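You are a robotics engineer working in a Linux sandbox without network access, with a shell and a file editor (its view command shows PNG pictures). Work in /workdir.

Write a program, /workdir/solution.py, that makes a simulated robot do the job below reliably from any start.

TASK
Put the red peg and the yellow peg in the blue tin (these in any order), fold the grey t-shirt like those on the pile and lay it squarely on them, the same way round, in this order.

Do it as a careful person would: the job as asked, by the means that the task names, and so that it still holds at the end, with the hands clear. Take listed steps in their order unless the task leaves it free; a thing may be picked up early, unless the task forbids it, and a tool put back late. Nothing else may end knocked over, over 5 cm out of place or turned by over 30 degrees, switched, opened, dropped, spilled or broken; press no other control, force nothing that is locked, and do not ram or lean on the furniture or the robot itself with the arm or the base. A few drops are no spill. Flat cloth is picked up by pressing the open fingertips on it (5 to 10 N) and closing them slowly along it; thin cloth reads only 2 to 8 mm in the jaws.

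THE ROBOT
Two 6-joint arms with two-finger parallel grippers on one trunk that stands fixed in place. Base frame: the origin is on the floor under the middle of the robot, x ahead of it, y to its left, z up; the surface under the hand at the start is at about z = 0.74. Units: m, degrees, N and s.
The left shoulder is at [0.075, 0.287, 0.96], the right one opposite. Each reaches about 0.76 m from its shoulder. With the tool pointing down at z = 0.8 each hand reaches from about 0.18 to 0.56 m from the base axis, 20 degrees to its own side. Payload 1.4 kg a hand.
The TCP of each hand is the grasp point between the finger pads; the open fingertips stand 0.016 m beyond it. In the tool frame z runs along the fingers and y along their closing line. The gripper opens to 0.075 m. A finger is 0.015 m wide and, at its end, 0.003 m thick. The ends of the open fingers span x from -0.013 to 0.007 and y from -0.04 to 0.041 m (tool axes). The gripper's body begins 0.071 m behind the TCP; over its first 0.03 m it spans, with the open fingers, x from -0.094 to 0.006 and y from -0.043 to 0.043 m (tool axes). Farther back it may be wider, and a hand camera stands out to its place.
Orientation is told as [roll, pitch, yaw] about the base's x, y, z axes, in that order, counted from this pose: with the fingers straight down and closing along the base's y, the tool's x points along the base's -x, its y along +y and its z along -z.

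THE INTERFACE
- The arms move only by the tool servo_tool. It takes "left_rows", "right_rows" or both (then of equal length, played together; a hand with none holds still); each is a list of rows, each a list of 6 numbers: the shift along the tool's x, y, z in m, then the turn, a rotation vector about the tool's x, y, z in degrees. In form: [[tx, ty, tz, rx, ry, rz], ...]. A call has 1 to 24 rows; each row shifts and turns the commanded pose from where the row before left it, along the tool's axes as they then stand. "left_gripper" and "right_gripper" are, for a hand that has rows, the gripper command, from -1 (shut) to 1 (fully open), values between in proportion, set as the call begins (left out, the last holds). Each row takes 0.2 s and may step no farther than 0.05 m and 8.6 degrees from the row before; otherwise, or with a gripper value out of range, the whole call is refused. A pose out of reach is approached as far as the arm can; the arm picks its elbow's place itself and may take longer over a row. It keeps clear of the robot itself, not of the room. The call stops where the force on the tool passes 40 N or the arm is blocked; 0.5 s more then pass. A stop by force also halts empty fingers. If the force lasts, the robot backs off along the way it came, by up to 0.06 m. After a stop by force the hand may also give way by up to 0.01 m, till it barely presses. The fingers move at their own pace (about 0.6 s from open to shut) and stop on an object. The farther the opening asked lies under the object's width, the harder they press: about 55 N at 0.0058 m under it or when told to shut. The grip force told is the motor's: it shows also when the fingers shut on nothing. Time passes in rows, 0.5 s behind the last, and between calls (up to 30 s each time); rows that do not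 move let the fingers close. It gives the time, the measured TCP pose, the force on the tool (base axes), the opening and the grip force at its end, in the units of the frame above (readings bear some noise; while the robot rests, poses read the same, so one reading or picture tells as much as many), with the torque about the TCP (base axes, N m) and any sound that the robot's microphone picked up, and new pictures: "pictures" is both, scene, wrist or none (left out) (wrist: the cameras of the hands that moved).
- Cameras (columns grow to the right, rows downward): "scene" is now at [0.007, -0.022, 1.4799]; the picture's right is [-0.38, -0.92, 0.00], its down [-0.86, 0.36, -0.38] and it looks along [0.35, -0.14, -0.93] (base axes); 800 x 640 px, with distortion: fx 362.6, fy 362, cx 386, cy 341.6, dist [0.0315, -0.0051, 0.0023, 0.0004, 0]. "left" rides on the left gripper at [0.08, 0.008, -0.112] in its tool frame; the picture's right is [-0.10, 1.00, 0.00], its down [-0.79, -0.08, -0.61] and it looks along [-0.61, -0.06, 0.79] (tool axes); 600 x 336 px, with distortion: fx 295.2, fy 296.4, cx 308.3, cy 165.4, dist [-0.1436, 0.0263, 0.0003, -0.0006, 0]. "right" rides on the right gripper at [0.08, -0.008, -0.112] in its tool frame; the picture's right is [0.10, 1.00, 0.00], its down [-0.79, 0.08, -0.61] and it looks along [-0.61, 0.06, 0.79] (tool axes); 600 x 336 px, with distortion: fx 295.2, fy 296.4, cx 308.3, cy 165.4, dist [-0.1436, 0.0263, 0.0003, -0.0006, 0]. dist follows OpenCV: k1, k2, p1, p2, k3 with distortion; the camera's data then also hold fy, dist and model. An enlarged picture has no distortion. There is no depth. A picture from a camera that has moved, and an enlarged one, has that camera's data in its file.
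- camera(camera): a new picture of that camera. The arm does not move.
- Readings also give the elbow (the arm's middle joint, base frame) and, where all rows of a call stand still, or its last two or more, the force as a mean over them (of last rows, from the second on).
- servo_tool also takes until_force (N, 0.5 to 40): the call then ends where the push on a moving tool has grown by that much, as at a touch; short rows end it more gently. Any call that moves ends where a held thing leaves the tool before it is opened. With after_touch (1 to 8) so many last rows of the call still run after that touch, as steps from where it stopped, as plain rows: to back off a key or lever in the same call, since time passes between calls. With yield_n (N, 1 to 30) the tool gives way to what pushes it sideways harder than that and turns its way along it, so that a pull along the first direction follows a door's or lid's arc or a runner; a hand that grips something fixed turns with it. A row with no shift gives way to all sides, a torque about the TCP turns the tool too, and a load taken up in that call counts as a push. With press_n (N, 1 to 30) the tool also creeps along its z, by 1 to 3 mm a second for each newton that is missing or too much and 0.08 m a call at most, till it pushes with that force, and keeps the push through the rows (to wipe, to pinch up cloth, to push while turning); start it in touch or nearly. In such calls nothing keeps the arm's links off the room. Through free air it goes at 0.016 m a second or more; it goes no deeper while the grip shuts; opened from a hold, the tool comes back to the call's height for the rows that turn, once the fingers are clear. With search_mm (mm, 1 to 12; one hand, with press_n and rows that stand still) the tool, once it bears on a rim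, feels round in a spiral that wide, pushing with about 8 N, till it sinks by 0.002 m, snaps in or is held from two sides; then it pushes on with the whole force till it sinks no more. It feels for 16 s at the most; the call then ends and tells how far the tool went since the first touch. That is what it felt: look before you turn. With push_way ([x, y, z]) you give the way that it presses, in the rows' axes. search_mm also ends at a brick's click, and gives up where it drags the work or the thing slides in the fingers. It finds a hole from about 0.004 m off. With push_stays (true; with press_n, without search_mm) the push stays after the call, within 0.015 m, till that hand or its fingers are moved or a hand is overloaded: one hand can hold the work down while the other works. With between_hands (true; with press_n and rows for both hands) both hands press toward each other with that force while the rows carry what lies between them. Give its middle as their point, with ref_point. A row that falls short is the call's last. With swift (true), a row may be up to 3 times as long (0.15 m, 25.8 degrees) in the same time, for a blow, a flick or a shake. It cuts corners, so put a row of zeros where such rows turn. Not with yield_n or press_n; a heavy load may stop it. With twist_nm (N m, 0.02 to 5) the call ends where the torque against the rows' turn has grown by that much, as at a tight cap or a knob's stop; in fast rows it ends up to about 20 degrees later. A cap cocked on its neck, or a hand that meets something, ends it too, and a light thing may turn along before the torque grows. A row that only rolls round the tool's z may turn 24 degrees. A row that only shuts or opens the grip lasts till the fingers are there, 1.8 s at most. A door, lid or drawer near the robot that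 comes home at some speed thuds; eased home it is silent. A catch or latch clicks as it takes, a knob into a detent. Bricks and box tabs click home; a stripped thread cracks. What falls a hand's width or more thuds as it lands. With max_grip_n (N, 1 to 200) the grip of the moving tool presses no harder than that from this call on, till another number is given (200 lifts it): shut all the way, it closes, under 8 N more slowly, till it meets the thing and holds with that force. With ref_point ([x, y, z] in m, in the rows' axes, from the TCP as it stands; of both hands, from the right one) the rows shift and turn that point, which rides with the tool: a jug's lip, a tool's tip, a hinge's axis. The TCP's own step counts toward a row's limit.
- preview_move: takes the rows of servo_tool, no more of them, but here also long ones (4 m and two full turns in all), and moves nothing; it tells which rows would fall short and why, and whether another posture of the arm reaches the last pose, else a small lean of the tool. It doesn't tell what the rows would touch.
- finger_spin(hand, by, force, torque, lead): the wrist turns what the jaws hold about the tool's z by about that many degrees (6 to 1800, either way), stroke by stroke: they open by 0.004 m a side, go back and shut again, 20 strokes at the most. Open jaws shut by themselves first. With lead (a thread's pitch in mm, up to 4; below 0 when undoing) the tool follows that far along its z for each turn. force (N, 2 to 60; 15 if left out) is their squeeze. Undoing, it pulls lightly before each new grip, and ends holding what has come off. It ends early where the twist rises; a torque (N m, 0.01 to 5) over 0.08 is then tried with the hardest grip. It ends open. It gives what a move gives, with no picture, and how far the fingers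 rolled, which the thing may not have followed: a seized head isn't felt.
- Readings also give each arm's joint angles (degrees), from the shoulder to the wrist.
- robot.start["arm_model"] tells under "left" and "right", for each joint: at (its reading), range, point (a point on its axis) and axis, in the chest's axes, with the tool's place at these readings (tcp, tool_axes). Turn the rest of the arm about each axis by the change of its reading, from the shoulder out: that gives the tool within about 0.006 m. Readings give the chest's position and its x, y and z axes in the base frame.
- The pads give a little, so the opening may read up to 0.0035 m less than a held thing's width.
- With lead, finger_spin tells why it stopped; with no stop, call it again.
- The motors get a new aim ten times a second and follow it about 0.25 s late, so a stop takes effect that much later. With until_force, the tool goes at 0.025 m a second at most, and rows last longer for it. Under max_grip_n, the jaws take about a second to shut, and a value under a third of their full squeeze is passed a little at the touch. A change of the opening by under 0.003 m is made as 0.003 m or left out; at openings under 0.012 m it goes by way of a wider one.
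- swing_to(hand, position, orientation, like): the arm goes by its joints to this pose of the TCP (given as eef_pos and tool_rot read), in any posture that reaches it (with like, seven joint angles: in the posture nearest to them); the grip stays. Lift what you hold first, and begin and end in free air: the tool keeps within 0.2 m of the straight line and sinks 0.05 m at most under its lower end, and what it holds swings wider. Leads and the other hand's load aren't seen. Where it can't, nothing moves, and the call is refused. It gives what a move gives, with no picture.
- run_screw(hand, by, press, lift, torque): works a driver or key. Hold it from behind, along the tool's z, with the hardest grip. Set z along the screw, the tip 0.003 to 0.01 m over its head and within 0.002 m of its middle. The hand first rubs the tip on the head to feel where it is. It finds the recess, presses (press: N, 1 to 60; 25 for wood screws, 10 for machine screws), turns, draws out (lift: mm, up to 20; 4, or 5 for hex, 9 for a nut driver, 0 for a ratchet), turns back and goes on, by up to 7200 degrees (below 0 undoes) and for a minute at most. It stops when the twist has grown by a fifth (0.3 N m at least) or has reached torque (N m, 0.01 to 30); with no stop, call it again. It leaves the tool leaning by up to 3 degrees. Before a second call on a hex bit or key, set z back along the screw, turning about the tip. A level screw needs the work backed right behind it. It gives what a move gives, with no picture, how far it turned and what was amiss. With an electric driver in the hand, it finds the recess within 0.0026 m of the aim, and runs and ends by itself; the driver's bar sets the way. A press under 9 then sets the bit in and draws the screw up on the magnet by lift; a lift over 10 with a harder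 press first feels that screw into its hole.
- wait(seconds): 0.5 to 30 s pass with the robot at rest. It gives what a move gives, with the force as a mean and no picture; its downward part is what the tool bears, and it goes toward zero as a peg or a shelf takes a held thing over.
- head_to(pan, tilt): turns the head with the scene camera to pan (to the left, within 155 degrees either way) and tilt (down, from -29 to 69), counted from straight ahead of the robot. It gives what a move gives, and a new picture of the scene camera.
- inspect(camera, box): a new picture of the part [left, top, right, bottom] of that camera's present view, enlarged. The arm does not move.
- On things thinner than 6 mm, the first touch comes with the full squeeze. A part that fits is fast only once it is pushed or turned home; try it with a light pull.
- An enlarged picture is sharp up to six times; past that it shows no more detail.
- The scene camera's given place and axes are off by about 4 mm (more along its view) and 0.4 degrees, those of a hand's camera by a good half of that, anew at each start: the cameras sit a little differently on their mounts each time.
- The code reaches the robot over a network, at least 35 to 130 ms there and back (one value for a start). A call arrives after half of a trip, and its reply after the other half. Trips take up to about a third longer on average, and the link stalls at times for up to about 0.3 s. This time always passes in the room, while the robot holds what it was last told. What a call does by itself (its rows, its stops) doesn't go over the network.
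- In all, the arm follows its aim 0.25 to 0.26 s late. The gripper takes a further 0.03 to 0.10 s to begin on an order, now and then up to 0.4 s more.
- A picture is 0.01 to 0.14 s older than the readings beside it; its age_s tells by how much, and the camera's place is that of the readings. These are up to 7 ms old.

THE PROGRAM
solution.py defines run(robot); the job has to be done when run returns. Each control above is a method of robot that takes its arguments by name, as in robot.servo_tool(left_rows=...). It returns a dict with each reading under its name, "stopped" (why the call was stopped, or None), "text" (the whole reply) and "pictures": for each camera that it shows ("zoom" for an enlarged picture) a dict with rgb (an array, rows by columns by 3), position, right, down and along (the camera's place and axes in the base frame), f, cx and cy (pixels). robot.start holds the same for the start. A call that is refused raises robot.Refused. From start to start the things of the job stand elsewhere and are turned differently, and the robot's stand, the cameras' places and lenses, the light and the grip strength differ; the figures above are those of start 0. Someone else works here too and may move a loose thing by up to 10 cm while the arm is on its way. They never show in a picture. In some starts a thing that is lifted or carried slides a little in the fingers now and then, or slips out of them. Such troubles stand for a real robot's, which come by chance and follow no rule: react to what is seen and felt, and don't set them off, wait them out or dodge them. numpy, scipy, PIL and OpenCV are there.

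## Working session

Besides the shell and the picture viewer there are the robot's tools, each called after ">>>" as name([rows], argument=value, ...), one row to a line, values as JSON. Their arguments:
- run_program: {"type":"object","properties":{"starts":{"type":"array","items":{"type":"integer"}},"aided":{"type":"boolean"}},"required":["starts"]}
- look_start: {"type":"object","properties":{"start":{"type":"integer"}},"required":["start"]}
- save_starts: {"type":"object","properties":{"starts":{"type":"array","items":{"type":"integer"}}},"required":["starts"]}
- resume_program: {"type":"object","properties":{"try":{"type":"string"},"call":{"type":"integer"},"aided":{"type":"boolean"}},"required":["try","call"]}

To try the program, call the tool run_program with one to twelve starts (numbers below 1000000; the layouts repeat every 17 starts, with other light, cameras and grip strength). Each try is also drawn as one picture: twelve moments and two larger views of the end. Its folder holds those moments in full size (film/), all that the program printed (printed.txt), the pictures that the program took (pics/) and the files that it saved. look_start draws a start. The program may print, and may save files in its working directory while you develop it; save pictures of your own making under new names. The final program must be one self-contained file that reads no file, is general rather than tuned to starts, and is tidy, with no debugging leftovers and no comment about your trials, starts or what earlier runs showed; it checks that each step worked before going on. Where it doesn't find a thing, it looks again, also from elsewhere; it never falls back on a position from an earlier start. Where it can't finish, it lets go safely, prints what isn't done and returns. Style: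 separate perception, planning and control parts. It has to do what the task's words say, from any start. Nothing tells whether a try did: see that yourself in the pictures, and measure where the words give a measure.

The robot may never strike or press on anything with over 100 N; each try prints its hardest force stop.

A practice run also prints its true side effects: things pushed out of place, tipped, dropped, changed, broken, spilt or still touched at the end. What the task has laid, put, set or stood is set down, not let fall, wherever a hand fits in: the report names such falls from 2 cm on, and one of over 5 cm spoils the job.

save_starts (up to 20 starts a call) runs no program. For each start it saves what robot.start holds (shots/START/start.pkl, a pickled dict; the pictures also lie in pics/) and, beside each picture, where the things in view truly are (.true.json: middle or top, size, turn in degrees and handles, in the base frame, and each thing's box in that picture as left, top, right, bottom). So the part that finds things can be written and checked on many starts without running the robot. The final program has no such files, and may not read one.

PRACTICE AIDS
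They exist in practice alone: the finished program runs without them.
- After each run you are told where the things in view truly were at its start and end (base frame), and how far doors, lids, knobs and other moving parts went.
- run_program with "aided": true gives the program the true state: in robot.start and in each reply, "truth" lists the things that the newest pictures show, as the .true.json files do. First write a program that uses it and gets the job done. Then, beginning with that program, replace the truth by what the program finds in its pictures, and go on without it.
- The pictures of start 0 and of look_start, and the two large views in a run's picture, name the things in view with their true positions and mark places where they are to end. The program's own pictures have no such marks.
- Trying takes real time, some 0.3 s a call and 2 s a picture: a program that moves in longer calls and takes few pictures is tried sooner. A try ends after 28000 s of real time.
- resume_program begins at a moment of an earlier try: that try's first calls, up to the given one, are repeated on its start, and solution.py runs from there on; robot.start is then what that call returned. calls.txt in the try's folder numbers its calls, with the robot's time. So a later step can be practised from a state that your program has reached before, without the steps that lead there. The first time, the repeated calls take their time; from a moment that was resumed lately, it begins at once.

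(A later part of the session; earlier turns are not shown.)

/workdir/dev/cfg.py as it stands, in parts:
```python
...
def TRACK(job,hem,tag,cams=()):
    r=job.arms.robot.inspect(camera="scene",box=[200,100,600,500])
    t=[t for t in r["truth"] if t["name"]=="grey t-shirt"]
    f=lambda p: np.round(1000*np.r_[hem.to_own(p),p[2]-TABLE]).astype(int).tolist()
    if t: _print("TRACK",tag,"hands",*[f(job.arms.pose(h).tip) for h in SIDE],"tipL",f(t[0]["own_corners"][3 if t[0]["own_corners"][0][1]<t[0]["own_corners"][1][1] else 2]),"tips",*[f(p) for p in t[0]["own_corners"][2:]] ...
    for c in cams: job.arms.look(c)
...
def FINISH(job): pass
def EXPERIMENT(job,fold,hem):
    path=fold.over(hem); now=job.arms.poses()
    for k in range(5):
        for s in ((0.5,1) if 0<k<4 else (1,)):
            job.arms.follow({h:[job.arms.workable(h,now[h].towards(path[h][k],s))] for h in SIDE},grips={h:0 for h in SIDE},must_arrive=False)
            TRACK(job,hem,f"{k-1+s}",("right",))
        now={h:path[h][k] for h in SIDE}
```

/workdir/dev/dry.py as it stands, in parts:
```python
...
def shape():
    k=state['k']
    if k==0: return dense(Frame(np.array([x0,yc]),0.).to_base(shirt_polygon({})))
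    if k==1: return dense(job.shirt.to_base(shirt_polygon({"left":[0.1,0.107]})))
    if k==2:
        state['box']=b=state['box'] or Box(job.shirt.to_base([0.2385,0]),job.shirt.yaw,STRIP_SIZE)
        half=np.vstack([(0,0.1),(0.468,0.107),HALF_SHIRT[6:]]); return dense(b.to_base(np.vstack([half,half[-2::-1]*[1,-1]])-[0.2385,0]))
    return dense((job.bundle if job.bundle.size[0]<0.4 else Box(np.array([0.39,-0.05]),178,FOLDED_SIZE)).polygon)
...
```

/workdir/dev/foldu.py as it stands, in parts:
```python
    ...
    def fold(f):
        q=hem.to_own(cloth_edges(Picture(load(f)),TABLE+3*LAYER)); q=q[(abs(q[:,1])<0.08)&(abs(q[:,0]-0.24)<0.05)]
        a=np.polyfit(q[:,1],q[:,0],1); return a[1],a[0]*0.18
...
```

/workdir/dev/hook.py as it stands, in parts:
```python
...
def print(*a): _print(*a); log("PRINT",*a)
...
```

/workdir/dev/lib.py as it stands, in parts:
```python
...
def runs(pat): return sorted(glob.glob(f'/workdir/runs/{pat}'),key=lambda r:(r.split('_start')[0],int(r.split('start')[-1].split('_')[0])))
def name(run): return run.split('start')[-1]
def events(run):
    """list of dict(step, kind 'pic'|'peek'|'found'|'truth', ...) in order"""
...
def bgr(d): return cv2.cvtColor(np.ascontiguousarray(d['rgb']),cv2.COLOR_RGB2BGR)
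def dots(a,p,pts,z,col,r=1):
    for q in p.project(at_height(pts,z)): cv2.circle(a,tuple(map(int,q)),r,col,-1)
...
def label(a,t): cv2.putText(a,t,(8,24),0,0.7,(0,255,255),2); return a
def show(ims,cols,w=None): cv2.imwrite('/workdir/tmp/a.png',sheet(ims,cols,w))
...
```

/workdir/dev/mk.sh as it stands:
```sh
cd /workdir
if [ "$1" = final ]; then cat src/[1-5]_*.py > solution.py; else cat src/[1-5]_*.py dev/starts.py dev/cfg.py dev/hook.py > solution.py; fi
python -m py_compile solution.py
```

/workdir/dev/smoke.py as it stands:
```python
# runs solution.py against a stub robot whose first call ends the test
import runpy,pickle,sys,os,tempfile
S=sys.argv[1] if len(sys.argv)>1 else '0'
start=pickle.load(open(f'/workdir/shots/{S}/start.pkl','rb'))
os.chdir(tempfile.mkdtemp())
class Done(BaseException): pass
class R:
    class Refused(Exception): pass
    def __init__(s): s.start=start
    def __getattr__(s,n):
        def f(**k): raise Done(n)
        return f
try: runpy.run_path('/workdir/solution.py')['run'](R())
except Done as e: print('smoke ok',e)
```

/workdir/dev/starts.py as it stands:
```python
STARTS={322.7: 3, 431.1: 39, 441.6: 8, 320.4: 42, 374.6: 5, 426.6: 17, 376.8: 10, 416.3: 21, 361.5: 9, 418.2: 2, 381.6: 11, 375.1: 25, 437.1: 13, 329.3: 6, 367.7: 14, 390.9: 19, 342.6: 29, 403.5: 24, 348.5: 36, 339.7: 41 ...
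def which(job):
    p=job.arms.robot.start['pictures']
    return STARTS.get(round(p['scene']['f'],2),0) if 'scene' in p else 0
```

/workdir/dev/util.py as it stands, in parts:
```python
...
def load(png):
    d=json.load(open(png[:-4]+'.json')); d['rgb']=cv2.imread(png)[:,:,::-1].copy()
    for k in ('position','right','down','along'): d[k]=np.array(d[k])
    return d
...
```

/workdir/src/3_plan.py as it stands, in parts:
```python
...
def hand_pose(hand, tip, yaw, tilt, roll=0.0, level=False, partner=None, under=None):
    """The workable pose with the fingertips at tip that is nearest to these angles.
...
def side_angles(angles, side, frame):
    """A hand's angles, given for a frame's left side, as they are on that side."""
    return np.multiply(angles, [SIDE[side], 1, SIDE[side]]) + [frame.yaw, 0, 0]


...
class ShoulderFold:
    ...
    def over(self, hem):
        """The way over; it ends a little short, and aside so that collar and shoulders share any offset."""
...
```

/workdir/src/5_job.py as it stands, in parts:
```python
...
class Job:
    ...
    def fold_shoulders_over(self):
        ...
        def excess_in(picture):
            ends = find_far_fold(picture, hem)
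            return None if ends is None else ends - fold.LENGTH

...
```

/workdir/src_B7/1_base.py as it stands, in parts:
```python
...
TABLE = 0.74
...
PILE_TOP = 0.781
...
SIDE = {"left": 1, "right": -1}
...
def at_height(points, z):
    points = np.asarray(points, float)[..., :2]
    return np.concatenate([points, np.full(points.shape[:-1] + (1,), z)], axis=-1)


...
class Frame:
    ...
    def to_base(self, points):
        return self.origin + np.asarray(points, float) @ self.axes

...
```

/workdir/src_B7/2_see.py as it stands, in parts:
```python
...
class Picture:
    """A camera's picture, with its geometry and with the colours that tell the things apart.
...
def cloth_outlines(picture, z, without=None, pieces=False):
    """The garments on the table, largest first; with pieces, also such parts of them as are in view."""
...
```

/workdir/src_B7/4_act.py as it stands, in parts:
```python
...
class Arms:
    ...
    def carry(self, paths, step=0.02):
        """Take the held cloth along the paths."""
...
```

View /workdir/tmp/a.png

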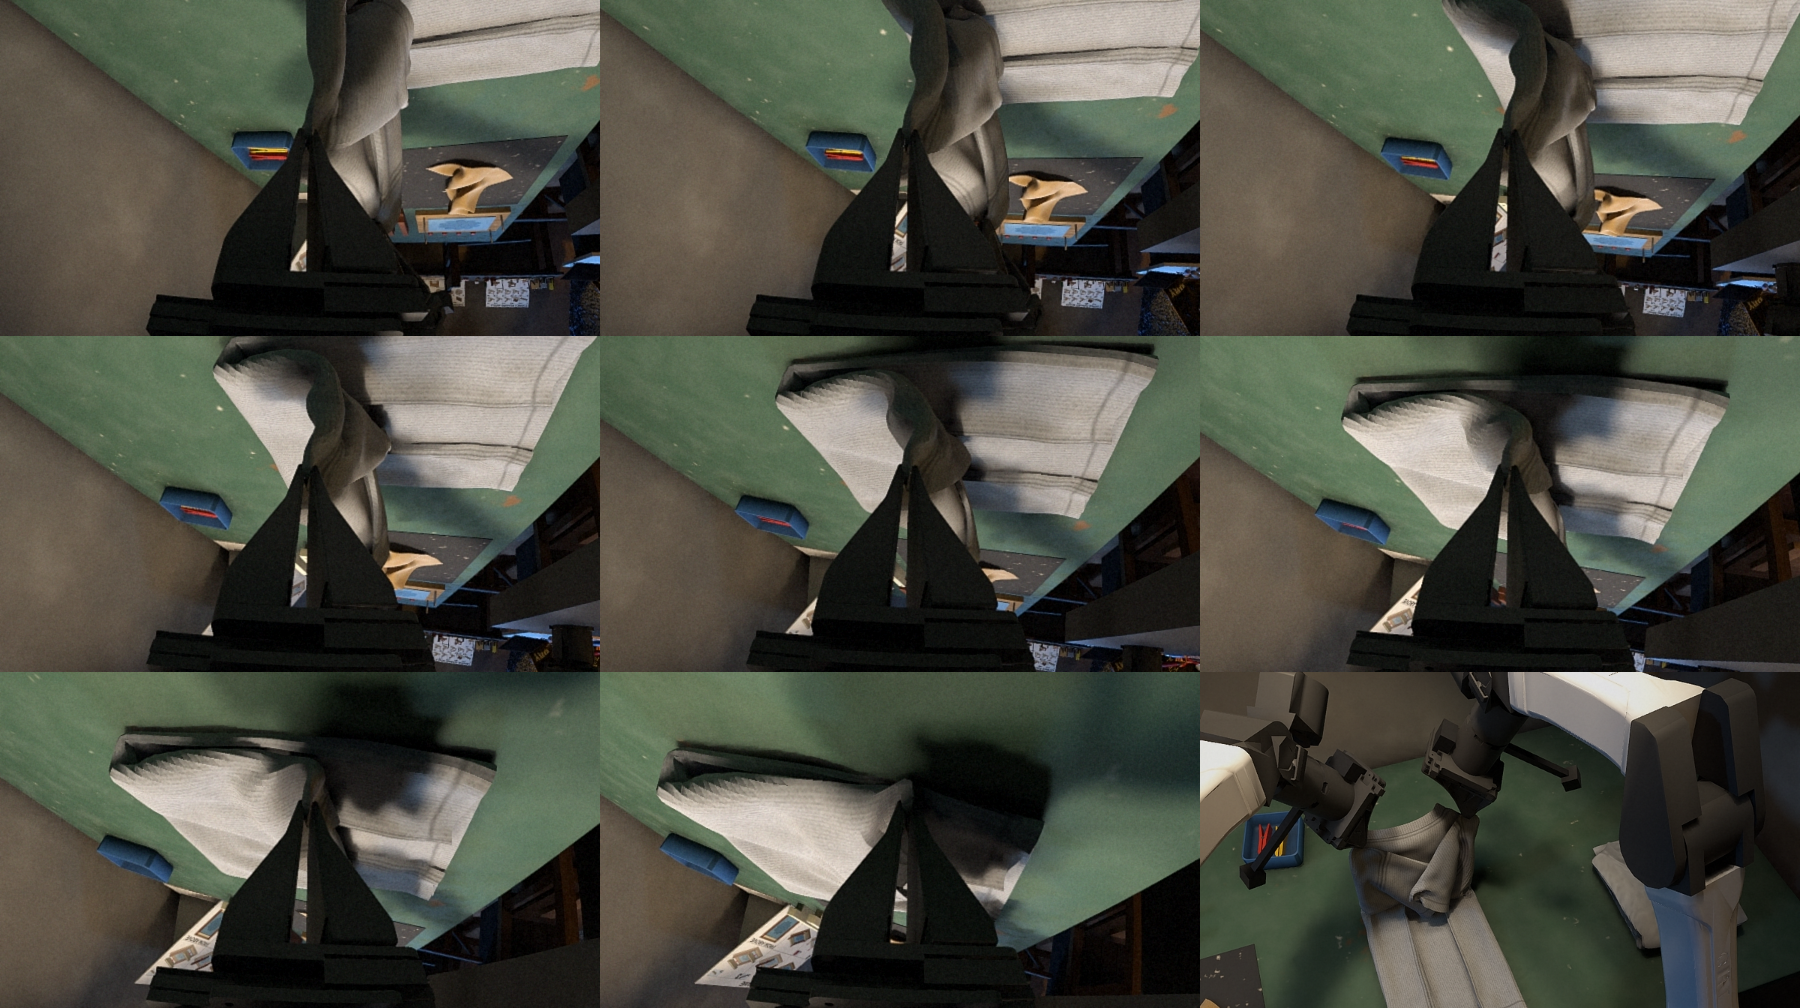

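```bash
cd /workdir && python - <<'E'
s=open('dev/cfg.py').read()
s=s.replace('''"tipL",f(t[0]["own_corners"][3 if t[0]["own_corners"][0][1]<t[0]["own_corners"][1][1] else 2]),''','')
s=s[:s.index('def EXPERIMENT')]+'''def WAY(fold,hem,prof,angles=None):
    """prof: (u,z,left aside,right aside)"""
    angles=np.linspace(fold.HANGING,fold.LAYING,len(prof)) if angles is None else angles
    out={}
    for h,side in SIDE.items():
        out[h]=[hand_pose(h,at_height(hem.to_base([p[0],side*fold.half_span+(p[2 if side>0 else 3] if len(p)>2 else 0)]),TABLE+p[1]),*side_angles(a,h,hem),partner=hem.to_base([p[0],-side*fold.half_span])) for p,a in zip(prof,angles)]
    return out
def back(path): return {h:p[-2::-1] for h,p in path.items()}
def EXPERIMENT(job,fold,hem):
    arms=job.arms
    path=fold.over(hem)
    arms.carry(path,0.025); TRACK(job,hem,"normal")
    arms.carry(back(path),0.025); TRACK(job,hem,"up")
    arms.carry(path,0.045); TRACK(job,hem,"fast")
    arms.carry(back(path),0.025); TRACK(job,hem,"up")
    arms.carry(WAY(fold,hem,[(0.24,0.205),(0.17,0.195),(0.11,0.15),(0.06,0.08),(0.05,0.02)]),0.025); TRACK(job,hem,"circle")
    arms.carry(WAY(fold,hem,[(0.09,0.06,0,0.01),(0.15,0.14,0,0.05)],[fold.LAYING,fold.HANGING]),0.025); TRACK(job,hem,"in",("right",))
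    arms.carry(WAY(fold,hem,[(0.12,0.10,0,0.03),(0.08,0.055,0,0.0),(0.05,0.02,0,0)]),0.025); TRACK(job,hem,"relaid")
'''
open('dev/cfg.py','w').write(s)
E
sh dev/mk.sh && python dev/smoke.py 7
```

```text
smoke ok servo_tool
```

>>> resume_program(try="046_start2", call=123, aided=true)

```text
start 2: the program ran to its end; ended at 274 s after 52 calls; force stops 0; side effects: none; picture: runs/048_start2/film.png
truly, at the start (base frame, m): red peg middle [0.373, 0.106, 0.748], turned -114.0 degrees; peg tin top [0.744, 0.129, 0.744], turned -102.0 degrees; yellow peg middle [0.466, 0.129, 0.748], turned -73.0 degrees; grey t-shirt middle [0.494, -0.13, 0.742], its own corners (two of the hem, then the upper outer ends) [[0.234, -0.312, 0.742], [0.234, 0.052, 0.743], [0.621, 0.145, 0.743], [0.621, -0.405, 0.743]], the middle of its top edge [0.718, -0.13, 0.742], 100% lying open; hessian middle [0.382, 0.384, 0.759], its own corners [[0.364, 0.493, 0.743], [0.396, 0.396, 0.743], [0.467, 0.286, 0.743], [0.279, 0.369, 0.743]], 35% lying open; folded grey t-shirt middle [0.404, -0.501, 0.771], turned -93.0 degrees
truly, at the end (base frame, m): red peg middle [0.753, 0.149, 0.752], turned -13.0 degrees; peg tin top [0.744, 0.129, 0.744], turned -102.0 degrees; yellow peg middle [0.738, 0.12, 0.752], turned -13.0 degrees; grey t-shirt middle [0.423, -0.081, 0.752], its own corners (two of the hem, then the upper outer ends) [[0.331, -0.134, 0.752], [0.311, -0.056, 0.751], [0.423, -0.089, 0.751], [0.39, -0.168, 0.749]], the middle of its top edge [0.305, -0.076, 0.749], 29% lying open; hessian middle [0.382, 0.384, 0.759], its own corners [[0.364, 0.493, 0.743], [0.396, 0.396, 0.743], [0.467, 0.286, 0.743], [0.279, 0.369, 0.743]], 35% lying open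; folded grey t-shirt middle [0.404, -0.501, 0.771], turned -93.0 degrees; folded grey t-shirt middle [0.413, -0.512, 0.75], turned -96.0 degrees; short fence middle [0.58, 0.42, 0.758], turned -90.0 degrees
TRACK hang hands [339, 89, 219] [327, -70, 219] tips [310, -43, 123] [297, 53, 146] hem [6, -30, 16] [-2, 46, 15]
TRACK normal hands [52, 66, 22] [51, -81, 19] tips [152, -20, 21] [142, -82, 12] hem [15, -34, 17] [2, 44, 15]
TRACK up hands [249, 73, 194] [247, -83, 194] tips [234, -18, 61] [243, -107, 66] hem [21, -33, 16] [8, 44, 15]
TRACK fast hands [50, 67, 20] [53, -80, 21] tips [172, -5, 11] [170, -98, 2] hem [31, -39, 17] [13, 39, 15]
TRACK up hands [247, 75, 190] [247, -83, 194] tips [238, 2, 39] [250, -114, 63] hem [36, -38, 17] [19, 40, 14]
TRACK circle hands [51, 74, 21] [52, -75, 21] tips [145, 6, 11] [116, -79, 9] hem [62, -38, 12] [36, 39, 14]
TRACK in hands [149, 79, 140] [148, -27, 139] tips [158, 7, 10] [127, -72, 17] hem [68, -34, 15] [46, 39, 14]
TRACK relaid hands [50, 75, 21] [50, -75, 21] tips [155, 6, 11] [125, -73, 9] hem [68, -41, 7] [49, 40, 10]
TRACK end hands [-23, 521, 251] [-203, -477, 238] tips [157, 7, 11] [124, -72, 9] hem [65, -38, 12] [45, 40, 11]
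```

```bash
cd /workdir && python - <<'E'
s=open('dev/cfg.py').read()
s=s[:s.index('def EXPERIMENT')]+'''def EXPERIMENT(job,fold,hem):
    arms=job.arms
    path=fold.over(hem)
    arms.carry(path,0.01); TRACK(job,hem,"slow")
    arms.carry(back(path),0.015); TRACK(job,hem,"up",("right",))
    arms.carry({h:p[1:2] for h,p in path.items()},0.025); TRACK(job,hem,"1",("right",))
    arms.carry({h:p[2:] for h,p in path.items()},0.025); TRACK(job,hem,"normal")
'''
open('dev/cfg.py','w').write(s)
E
sh dev/mk.sh && python dev/smoke.py 7; grep -v "^      T" runs/048_start2/log.txt | cut -c1-200 | sed -n 22,50p
```

```text
smoke ok servo_tool
   > fit [-14.  -4.  -9.] [-2.1  1.   1.5] 97 0.93
 13  217.7 servo r3 [ 0.602 -0.16   0.777] [68. 28.  2.] F[-5. -0. -0.] w35.7 g0 
      d r[6. 0. 3.]
 14  218.6 servo r2 [ 0.59  -0.161  0.766] [67. 27.  4.] F[ 6.  2. -0.] w35.7 g0 
      d r[-6. -0. -5.]
 15  219.6 servo r2 [ 0.598 -0.16   0.772] [68. 28.  3.] F[ 5.  2. -1.] w35.7 g0 
      d r[2. 1. 0.]
 16  221.0 servo r4 [ 0.595 -0.16   0.754] [68. 27.  3.] F[-0. -0.  1.] w35.7 g0 P 
      d r[-0.  1. -8.]
 17  222.0 servo r2 [ 0.595 -0.16   0.748] [68. 27.  3.] F[ 0. -0.  2.] w35.7 g0 P 
 18  222.9 servo r2 [ 0.595 -0.16   0.745] [68. 27.  4.] F[-7. -1.  6.] w35.7 g0 P 
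 19  223.9 servo r1 [ 0.591 -0.157  0.745] [67. 28.  5.] F[ 1. -1. 10.] w12.3 g2 P 
 20  229.4 servo r1 [ 0.591 -0.156  0.746] [67. 29.  5.] F[ 0. -1.  9.] w4.2 g10 
 21  232.3 servo l11 [ 0.597 -0.021  0.947] [-66.  46.  15.] F[ 0. -1. -0.] w2.4 g15 r11 [ 0.614 -0.156  0.959] [ 67.  33. -15.] F[-5. -2. -2.] w3.8 g8 
      d l[ -2.  -2. -17.] r[ 6.  4. -3.]
 22  233.1 servo l1 [ 0.6   -0.016  0.964] [-66.  48.  16.] F[ 1. -1. -1.] w2.4 g14 r1 [ 0.608 -0.161  0.962] [ 65.  32. -13.] F[-4. -1. -2.] w3.8 g8 
      d l[ 1.  2. -1.] r[-0. -2. -1.]
 23    0.0 inspe pic:zoom 
   > find_hem: Frame([ 0.2664 -0.0956],-0.0)
 24    0.0 inspe pic:zoom 
 25  237.5 servo l17 [ 0.312 -0.041  0.763] [-88.  31.  19.] F[-0. -0.  2.] w2.8 g15 r17 [ 0.317 -0.172  0.758] [ 87.  28. -16.] F[ 0. -0.  3.] w3.8 g10 
      d l[ 2. -8.  6.] r[-13.   3.   4.]
 26  238.2 servo l1 [ 0.313 -0.039  0.761] [-89.  31.  20.] F[-1. -0.  3.] w2.8 g15 r1 [ 0.332 -0.173  0.754] [ 89.  27. -19.] F[-4.  1.  6.] w3.8 g8 
      d l[ 2. -6.  3.] r[1. 1. 0.]
 27    0.0 inspe pic:zoom 
 28  241.4 servo l13 [ 0.515 -0.033  0.941] [-69.  34.  11.] F[-3.  1. -1.] w2.4 g15 r13 [ 0.537 -0.174  0.94 ] [ 71.  32. -12.] F[-3. -0. -0.] w3.5 g7 
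      d l[4. 1. 2.] r[6. 1. 4.]
 29  242.2 servo l1 [ 0.51  -0.032  0.937] [-68.  34.   7.] F[-3.  2. -2.] w2.4 g15 r1 [ 0.528 -0.175  0.934] [68. 32. -7.] F[-4. -0. -2.] w3.5 g8 
      d l[-1.  2. -1.] r[-3. -0. -2.]
```

>>> resume_program(try="046_start2", call=123, aided=true)

```text
start 2: the program ran to its end; ended at 262 s after 44 calls; force stops 0; side effects: none; picture: runs/049_start2/film.png
truly, at the start (base frame, m): red peg middle [0.373, 0.106, 0.748], turned -114.0 degrees; peg tin top [0.744, 0.129, 0.744], turned -102.0 degrees; yellow peg middle [0.466, 0.129, 0.748], turned -73.0 degrees; grey t-shirt middle [0.494, -0.13, 0.742], its own corners (two of the hem, then the upper outer ends) [[0.234, -0.312, 0.742], [0.234, 0.052, 0.743], [0.621, 0.145, 0.743], [0.621, -0.405, 0.743]], the middle of its top edge [0.718, -0.13, 0.742], 100% lying open; hessian middle [0.382, 0.384, 0.759], its own corners [[0.364, 0.493, 0.743], [0.396, 0.396, 0.743], [0.467, 0.286, 0.743], [0.279, 0.369, 0.743]], 35% lying open; folded grey t-shirt middle [0.404, -0.501, 0.771], turned -93.0 degrees
truly, at the end (base frame, m): red peg middle [0.753, 0.149, 0.752], turned -13.0 degrees; peg tin top [0.744, 0.129, 0.744], turned -102.0 degrees; yellow peg middle [0.738, 0.12, 0.752], turned -13.0 degrees; grey t-shirt middle [0.378, -0.09, 0.753], its own corners (two of the hem, then the upper outer ends) [[0.243, -0.123, 0.756], [0.232, -0.05, 0.755], [0.408, -0.105, 0.753], [0.396, -0.195, 0.742]], the middle of its top edge [0.288, -0.084, 0.746], 29% lying open; hessian middle [0.382, 0.384, 0.759], its own corners [[0.364, 0.493, 0.743], [0.396, 0.396, 0.743], [0.467, 0.286, 0.743], [0.279, 0.369, 0.743]], 35% lying open; folded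 grey t-shirt middle [0.404, -0.501, 0.771], turned -93.0 degrees; folded grey t-shirt middle [0.413, -0.512, 0.75], turned -96.0 degrees; short fence middle [0.58, 0.42, 0.758], turned -90.0 degrees
TRACK hang hands [342, 85, 220] [329, -71, 218] tips [313, -44, 120] [300, 51, 144] hem [7, -30, 16] [-2, 45, 15]
TRACK slow hands [53, 66, 22] [50, -81, 20] tips [154, -29, 22] [161, -108, 1] hem [9, -31, 16] [-1, 46, 15]
TRACK up hands [249, 74, 190] [248, -84, 193] tips [238, -20, 55] [234, -120, 63] hem [11, -31, 16] [1, 45, 15]
TRACK 1 hands [181, 71, 154] [181, -81, 151] tips [180, -12, 19] [162, -108, 16] hem [11, -31, 16] [1, 45, 15]
TRACK normal hands [54, 67, 20] [57, -82, 21] tips [171, -14, 13] [159, -103, 1] hem [10, -32, 16] [-1, 45, 15]
TRACK end hands [-14, 519, 252] [-207, -473, 236] tips [144, -11, 13] [131, -101, 2] hem [-21, -28, 16] [-32, 45, 15]
```

```bash
cd /workdir && python - <<'E'
exec(open('/workdir/dev/lib.py').read())
ims=[]
for r in runs('046*'):
    if name(r) not in ('2','8','12','24','36','39','0','17'): continue
    e=[e for e in events(r) if e['step']=='4' and any(f.startswith('find_far_fold') for f in e['found'])]
    if not e: continue
    a=bgr(load(e[0]['file'])); a=np.uint8(np.clip(a*(235./np.percentile(a,99.3)),0,255))
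    ims.append(label(cv2.resize(a,(450,int(450*a.shape[0]/a.shape[1])),interpolation=cv2.INTER_AREA),name(r)))
show(ims,4)
E
grep -h "find_far_fold\|find_hem" runs/046_start*/log.txt | tr -s ' ' | cut -c4-60 | paste -sd' ' | sed 's/find_hem/\nhem/g; s/find_far_fold//g'
```

```text
hem: Frame([ 0.2633 -0.0702],-1.3) : [0.2499 0.2383] : [0.2256 0.2392] 
hem: Frame([ 0.2794 -0.0433],1.2) : [0.2286 0.2476] : [0.2327 0.2291] 
hem: Frame([ 0.2667 -0.0744],-1.5) : [0.2583 0.2239] : [0.2353 0.2265] 
hem: Frame([ 0.26 -0.0891],1.0) : [0.253 0.2534] : [0.2232 0.2199] 
hem: Frame([ 0.2823 -0.0769],-1.2) : [0.2491 0.2564] : [0.2253 0.2284] 
hem: Frame([ 0.2605 -0.1495],-1.7) : [0.2495 0.2416] : [0.2235 0.2383] 
hem: Frame([ 0.2746 -0.0848],2.1) : [0.2454 0.2571] : [0.2237 0.2321] 
hem: Frame([ 0.2847 -0.0643],-1.0) : [0.2505 0.2536] : [0.2228 0.2219] 
hem: Frame([ 0.2701 -0.073 ],-0.9) : [0.2529 0.2408] : [0.2318 0.2295] 
hem: Frame([ 0.278 -0.0672],-0.2) : [0.2498 0.2417] : [0.2247 0.2348] 
hem: Frame([ 0.2728 -0.1448],-1.3) : [0.2442 0.2495] : [0.2253 0.2299] 
hem: Frame([ 0.261 -0.0598],2.7) : [0.2504 0.2492] : [0.2205 0.2249]
```

View /workdir/tmp/a.png

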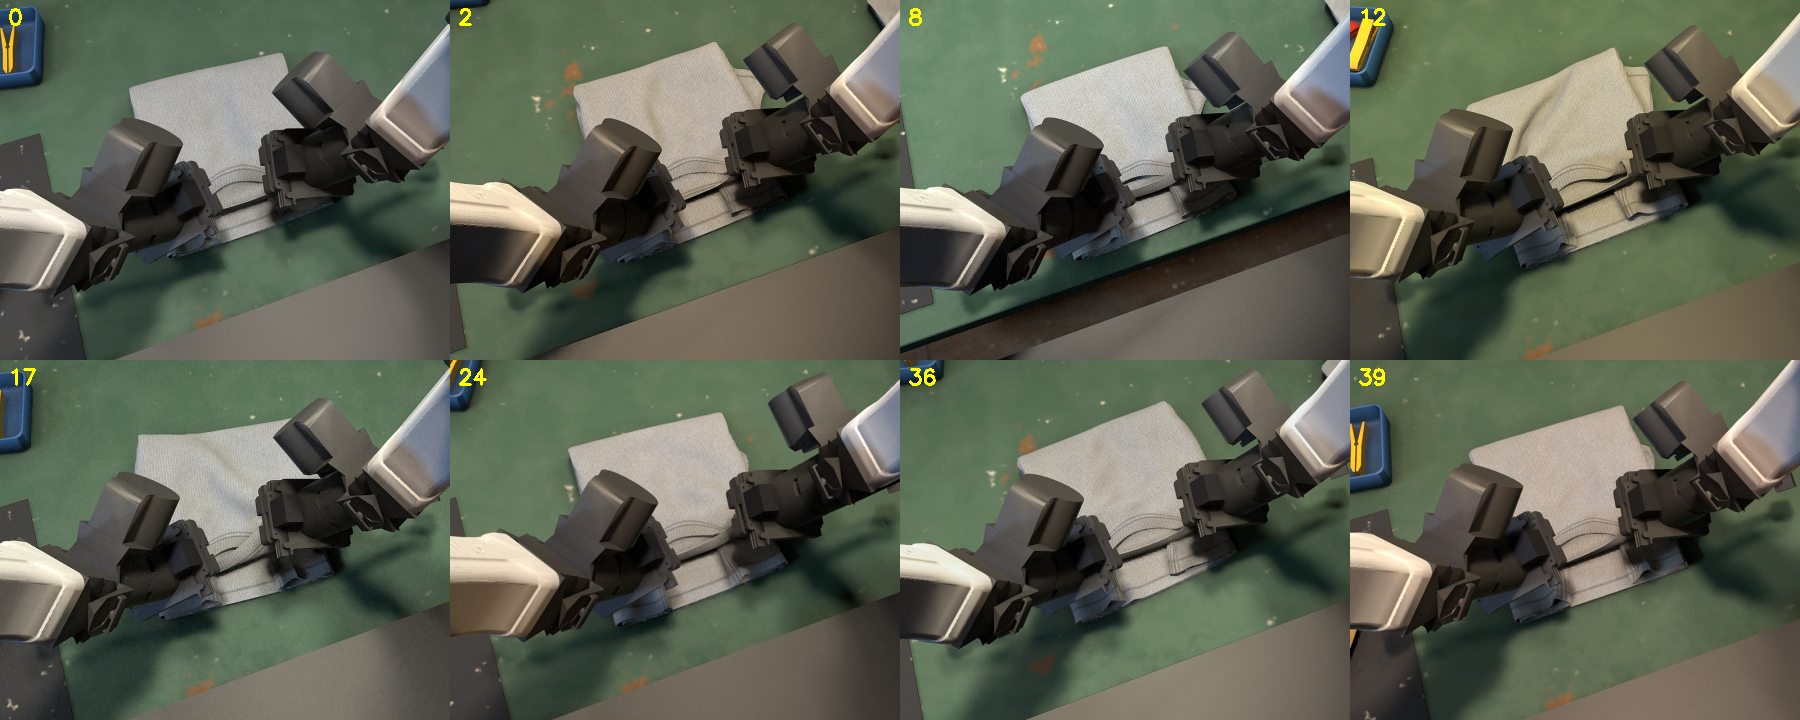

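```bash
cd /workdir && for s in 0 2 4 5 7 8 12 17 22 24 36 39; do echo $s $(grep "find_overhang" runs/046_start$s/log.txt | sed 's/.*: //' | cut -c1-6 | head -4); done; python - <<'E'
exec(open('/workdir/dev/lib.py').read())
ims=[]
for r in runs('046*'):
    if name(r) not in ('0','17','2','7','24','8'): continue
    e=[e for e in events(r) if e['step']=='7' and any(f.startswith('find_overhang') for f in e['found'])][1]
    d=load(e['file']); a=bgr(d); p=Picture(d)
    for o in cloth_outlines(p,PILE_TOP): dots(a,p,o.edge,PILE_TOP,(0,0,255)); print(name(r),o.middle,o.area)
    ims.append(label(cv2.resize(a,(600,int(600*a.shape[0]/a.shape[1])),interpolation=cv2.INTER_AREA),name(r)))
show(ims,3)
E
```

```text
0 0.3717 0.3804 0.3833 0.3803
2 0.3147 0.0309 0.0305 0.0305
4 0.3194 0.0153
5 0.3356 0.0167
7 0.3314 0.0141
8 0.3190 0.0091
12 0.3272 0.0218
17 0.3623 0.3813 0.3815 0.3791
22 0.3355 0.0175
24 0.3287 0.0131
36 0.3256 0.0092
39 0.3370 0.0128
0 [ 0.319 -0.552] 0.05745377064012214
0 [ 0.159 -0.316] 0.012757944603045884
2 [ 0.417 -0.495] 0.05892556787632097
7 [ 0.365 -0.6  ] 0.05681347640142942
8 [ 0.417 -0.471] 0.05288609570270175
17 [ 0.322 -0.551] 0.05946329566280495
17 [ 0.161 -0.311] 0.012695155687014542
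24 [ 0.37  -0.614] 0.05804819877308409
```

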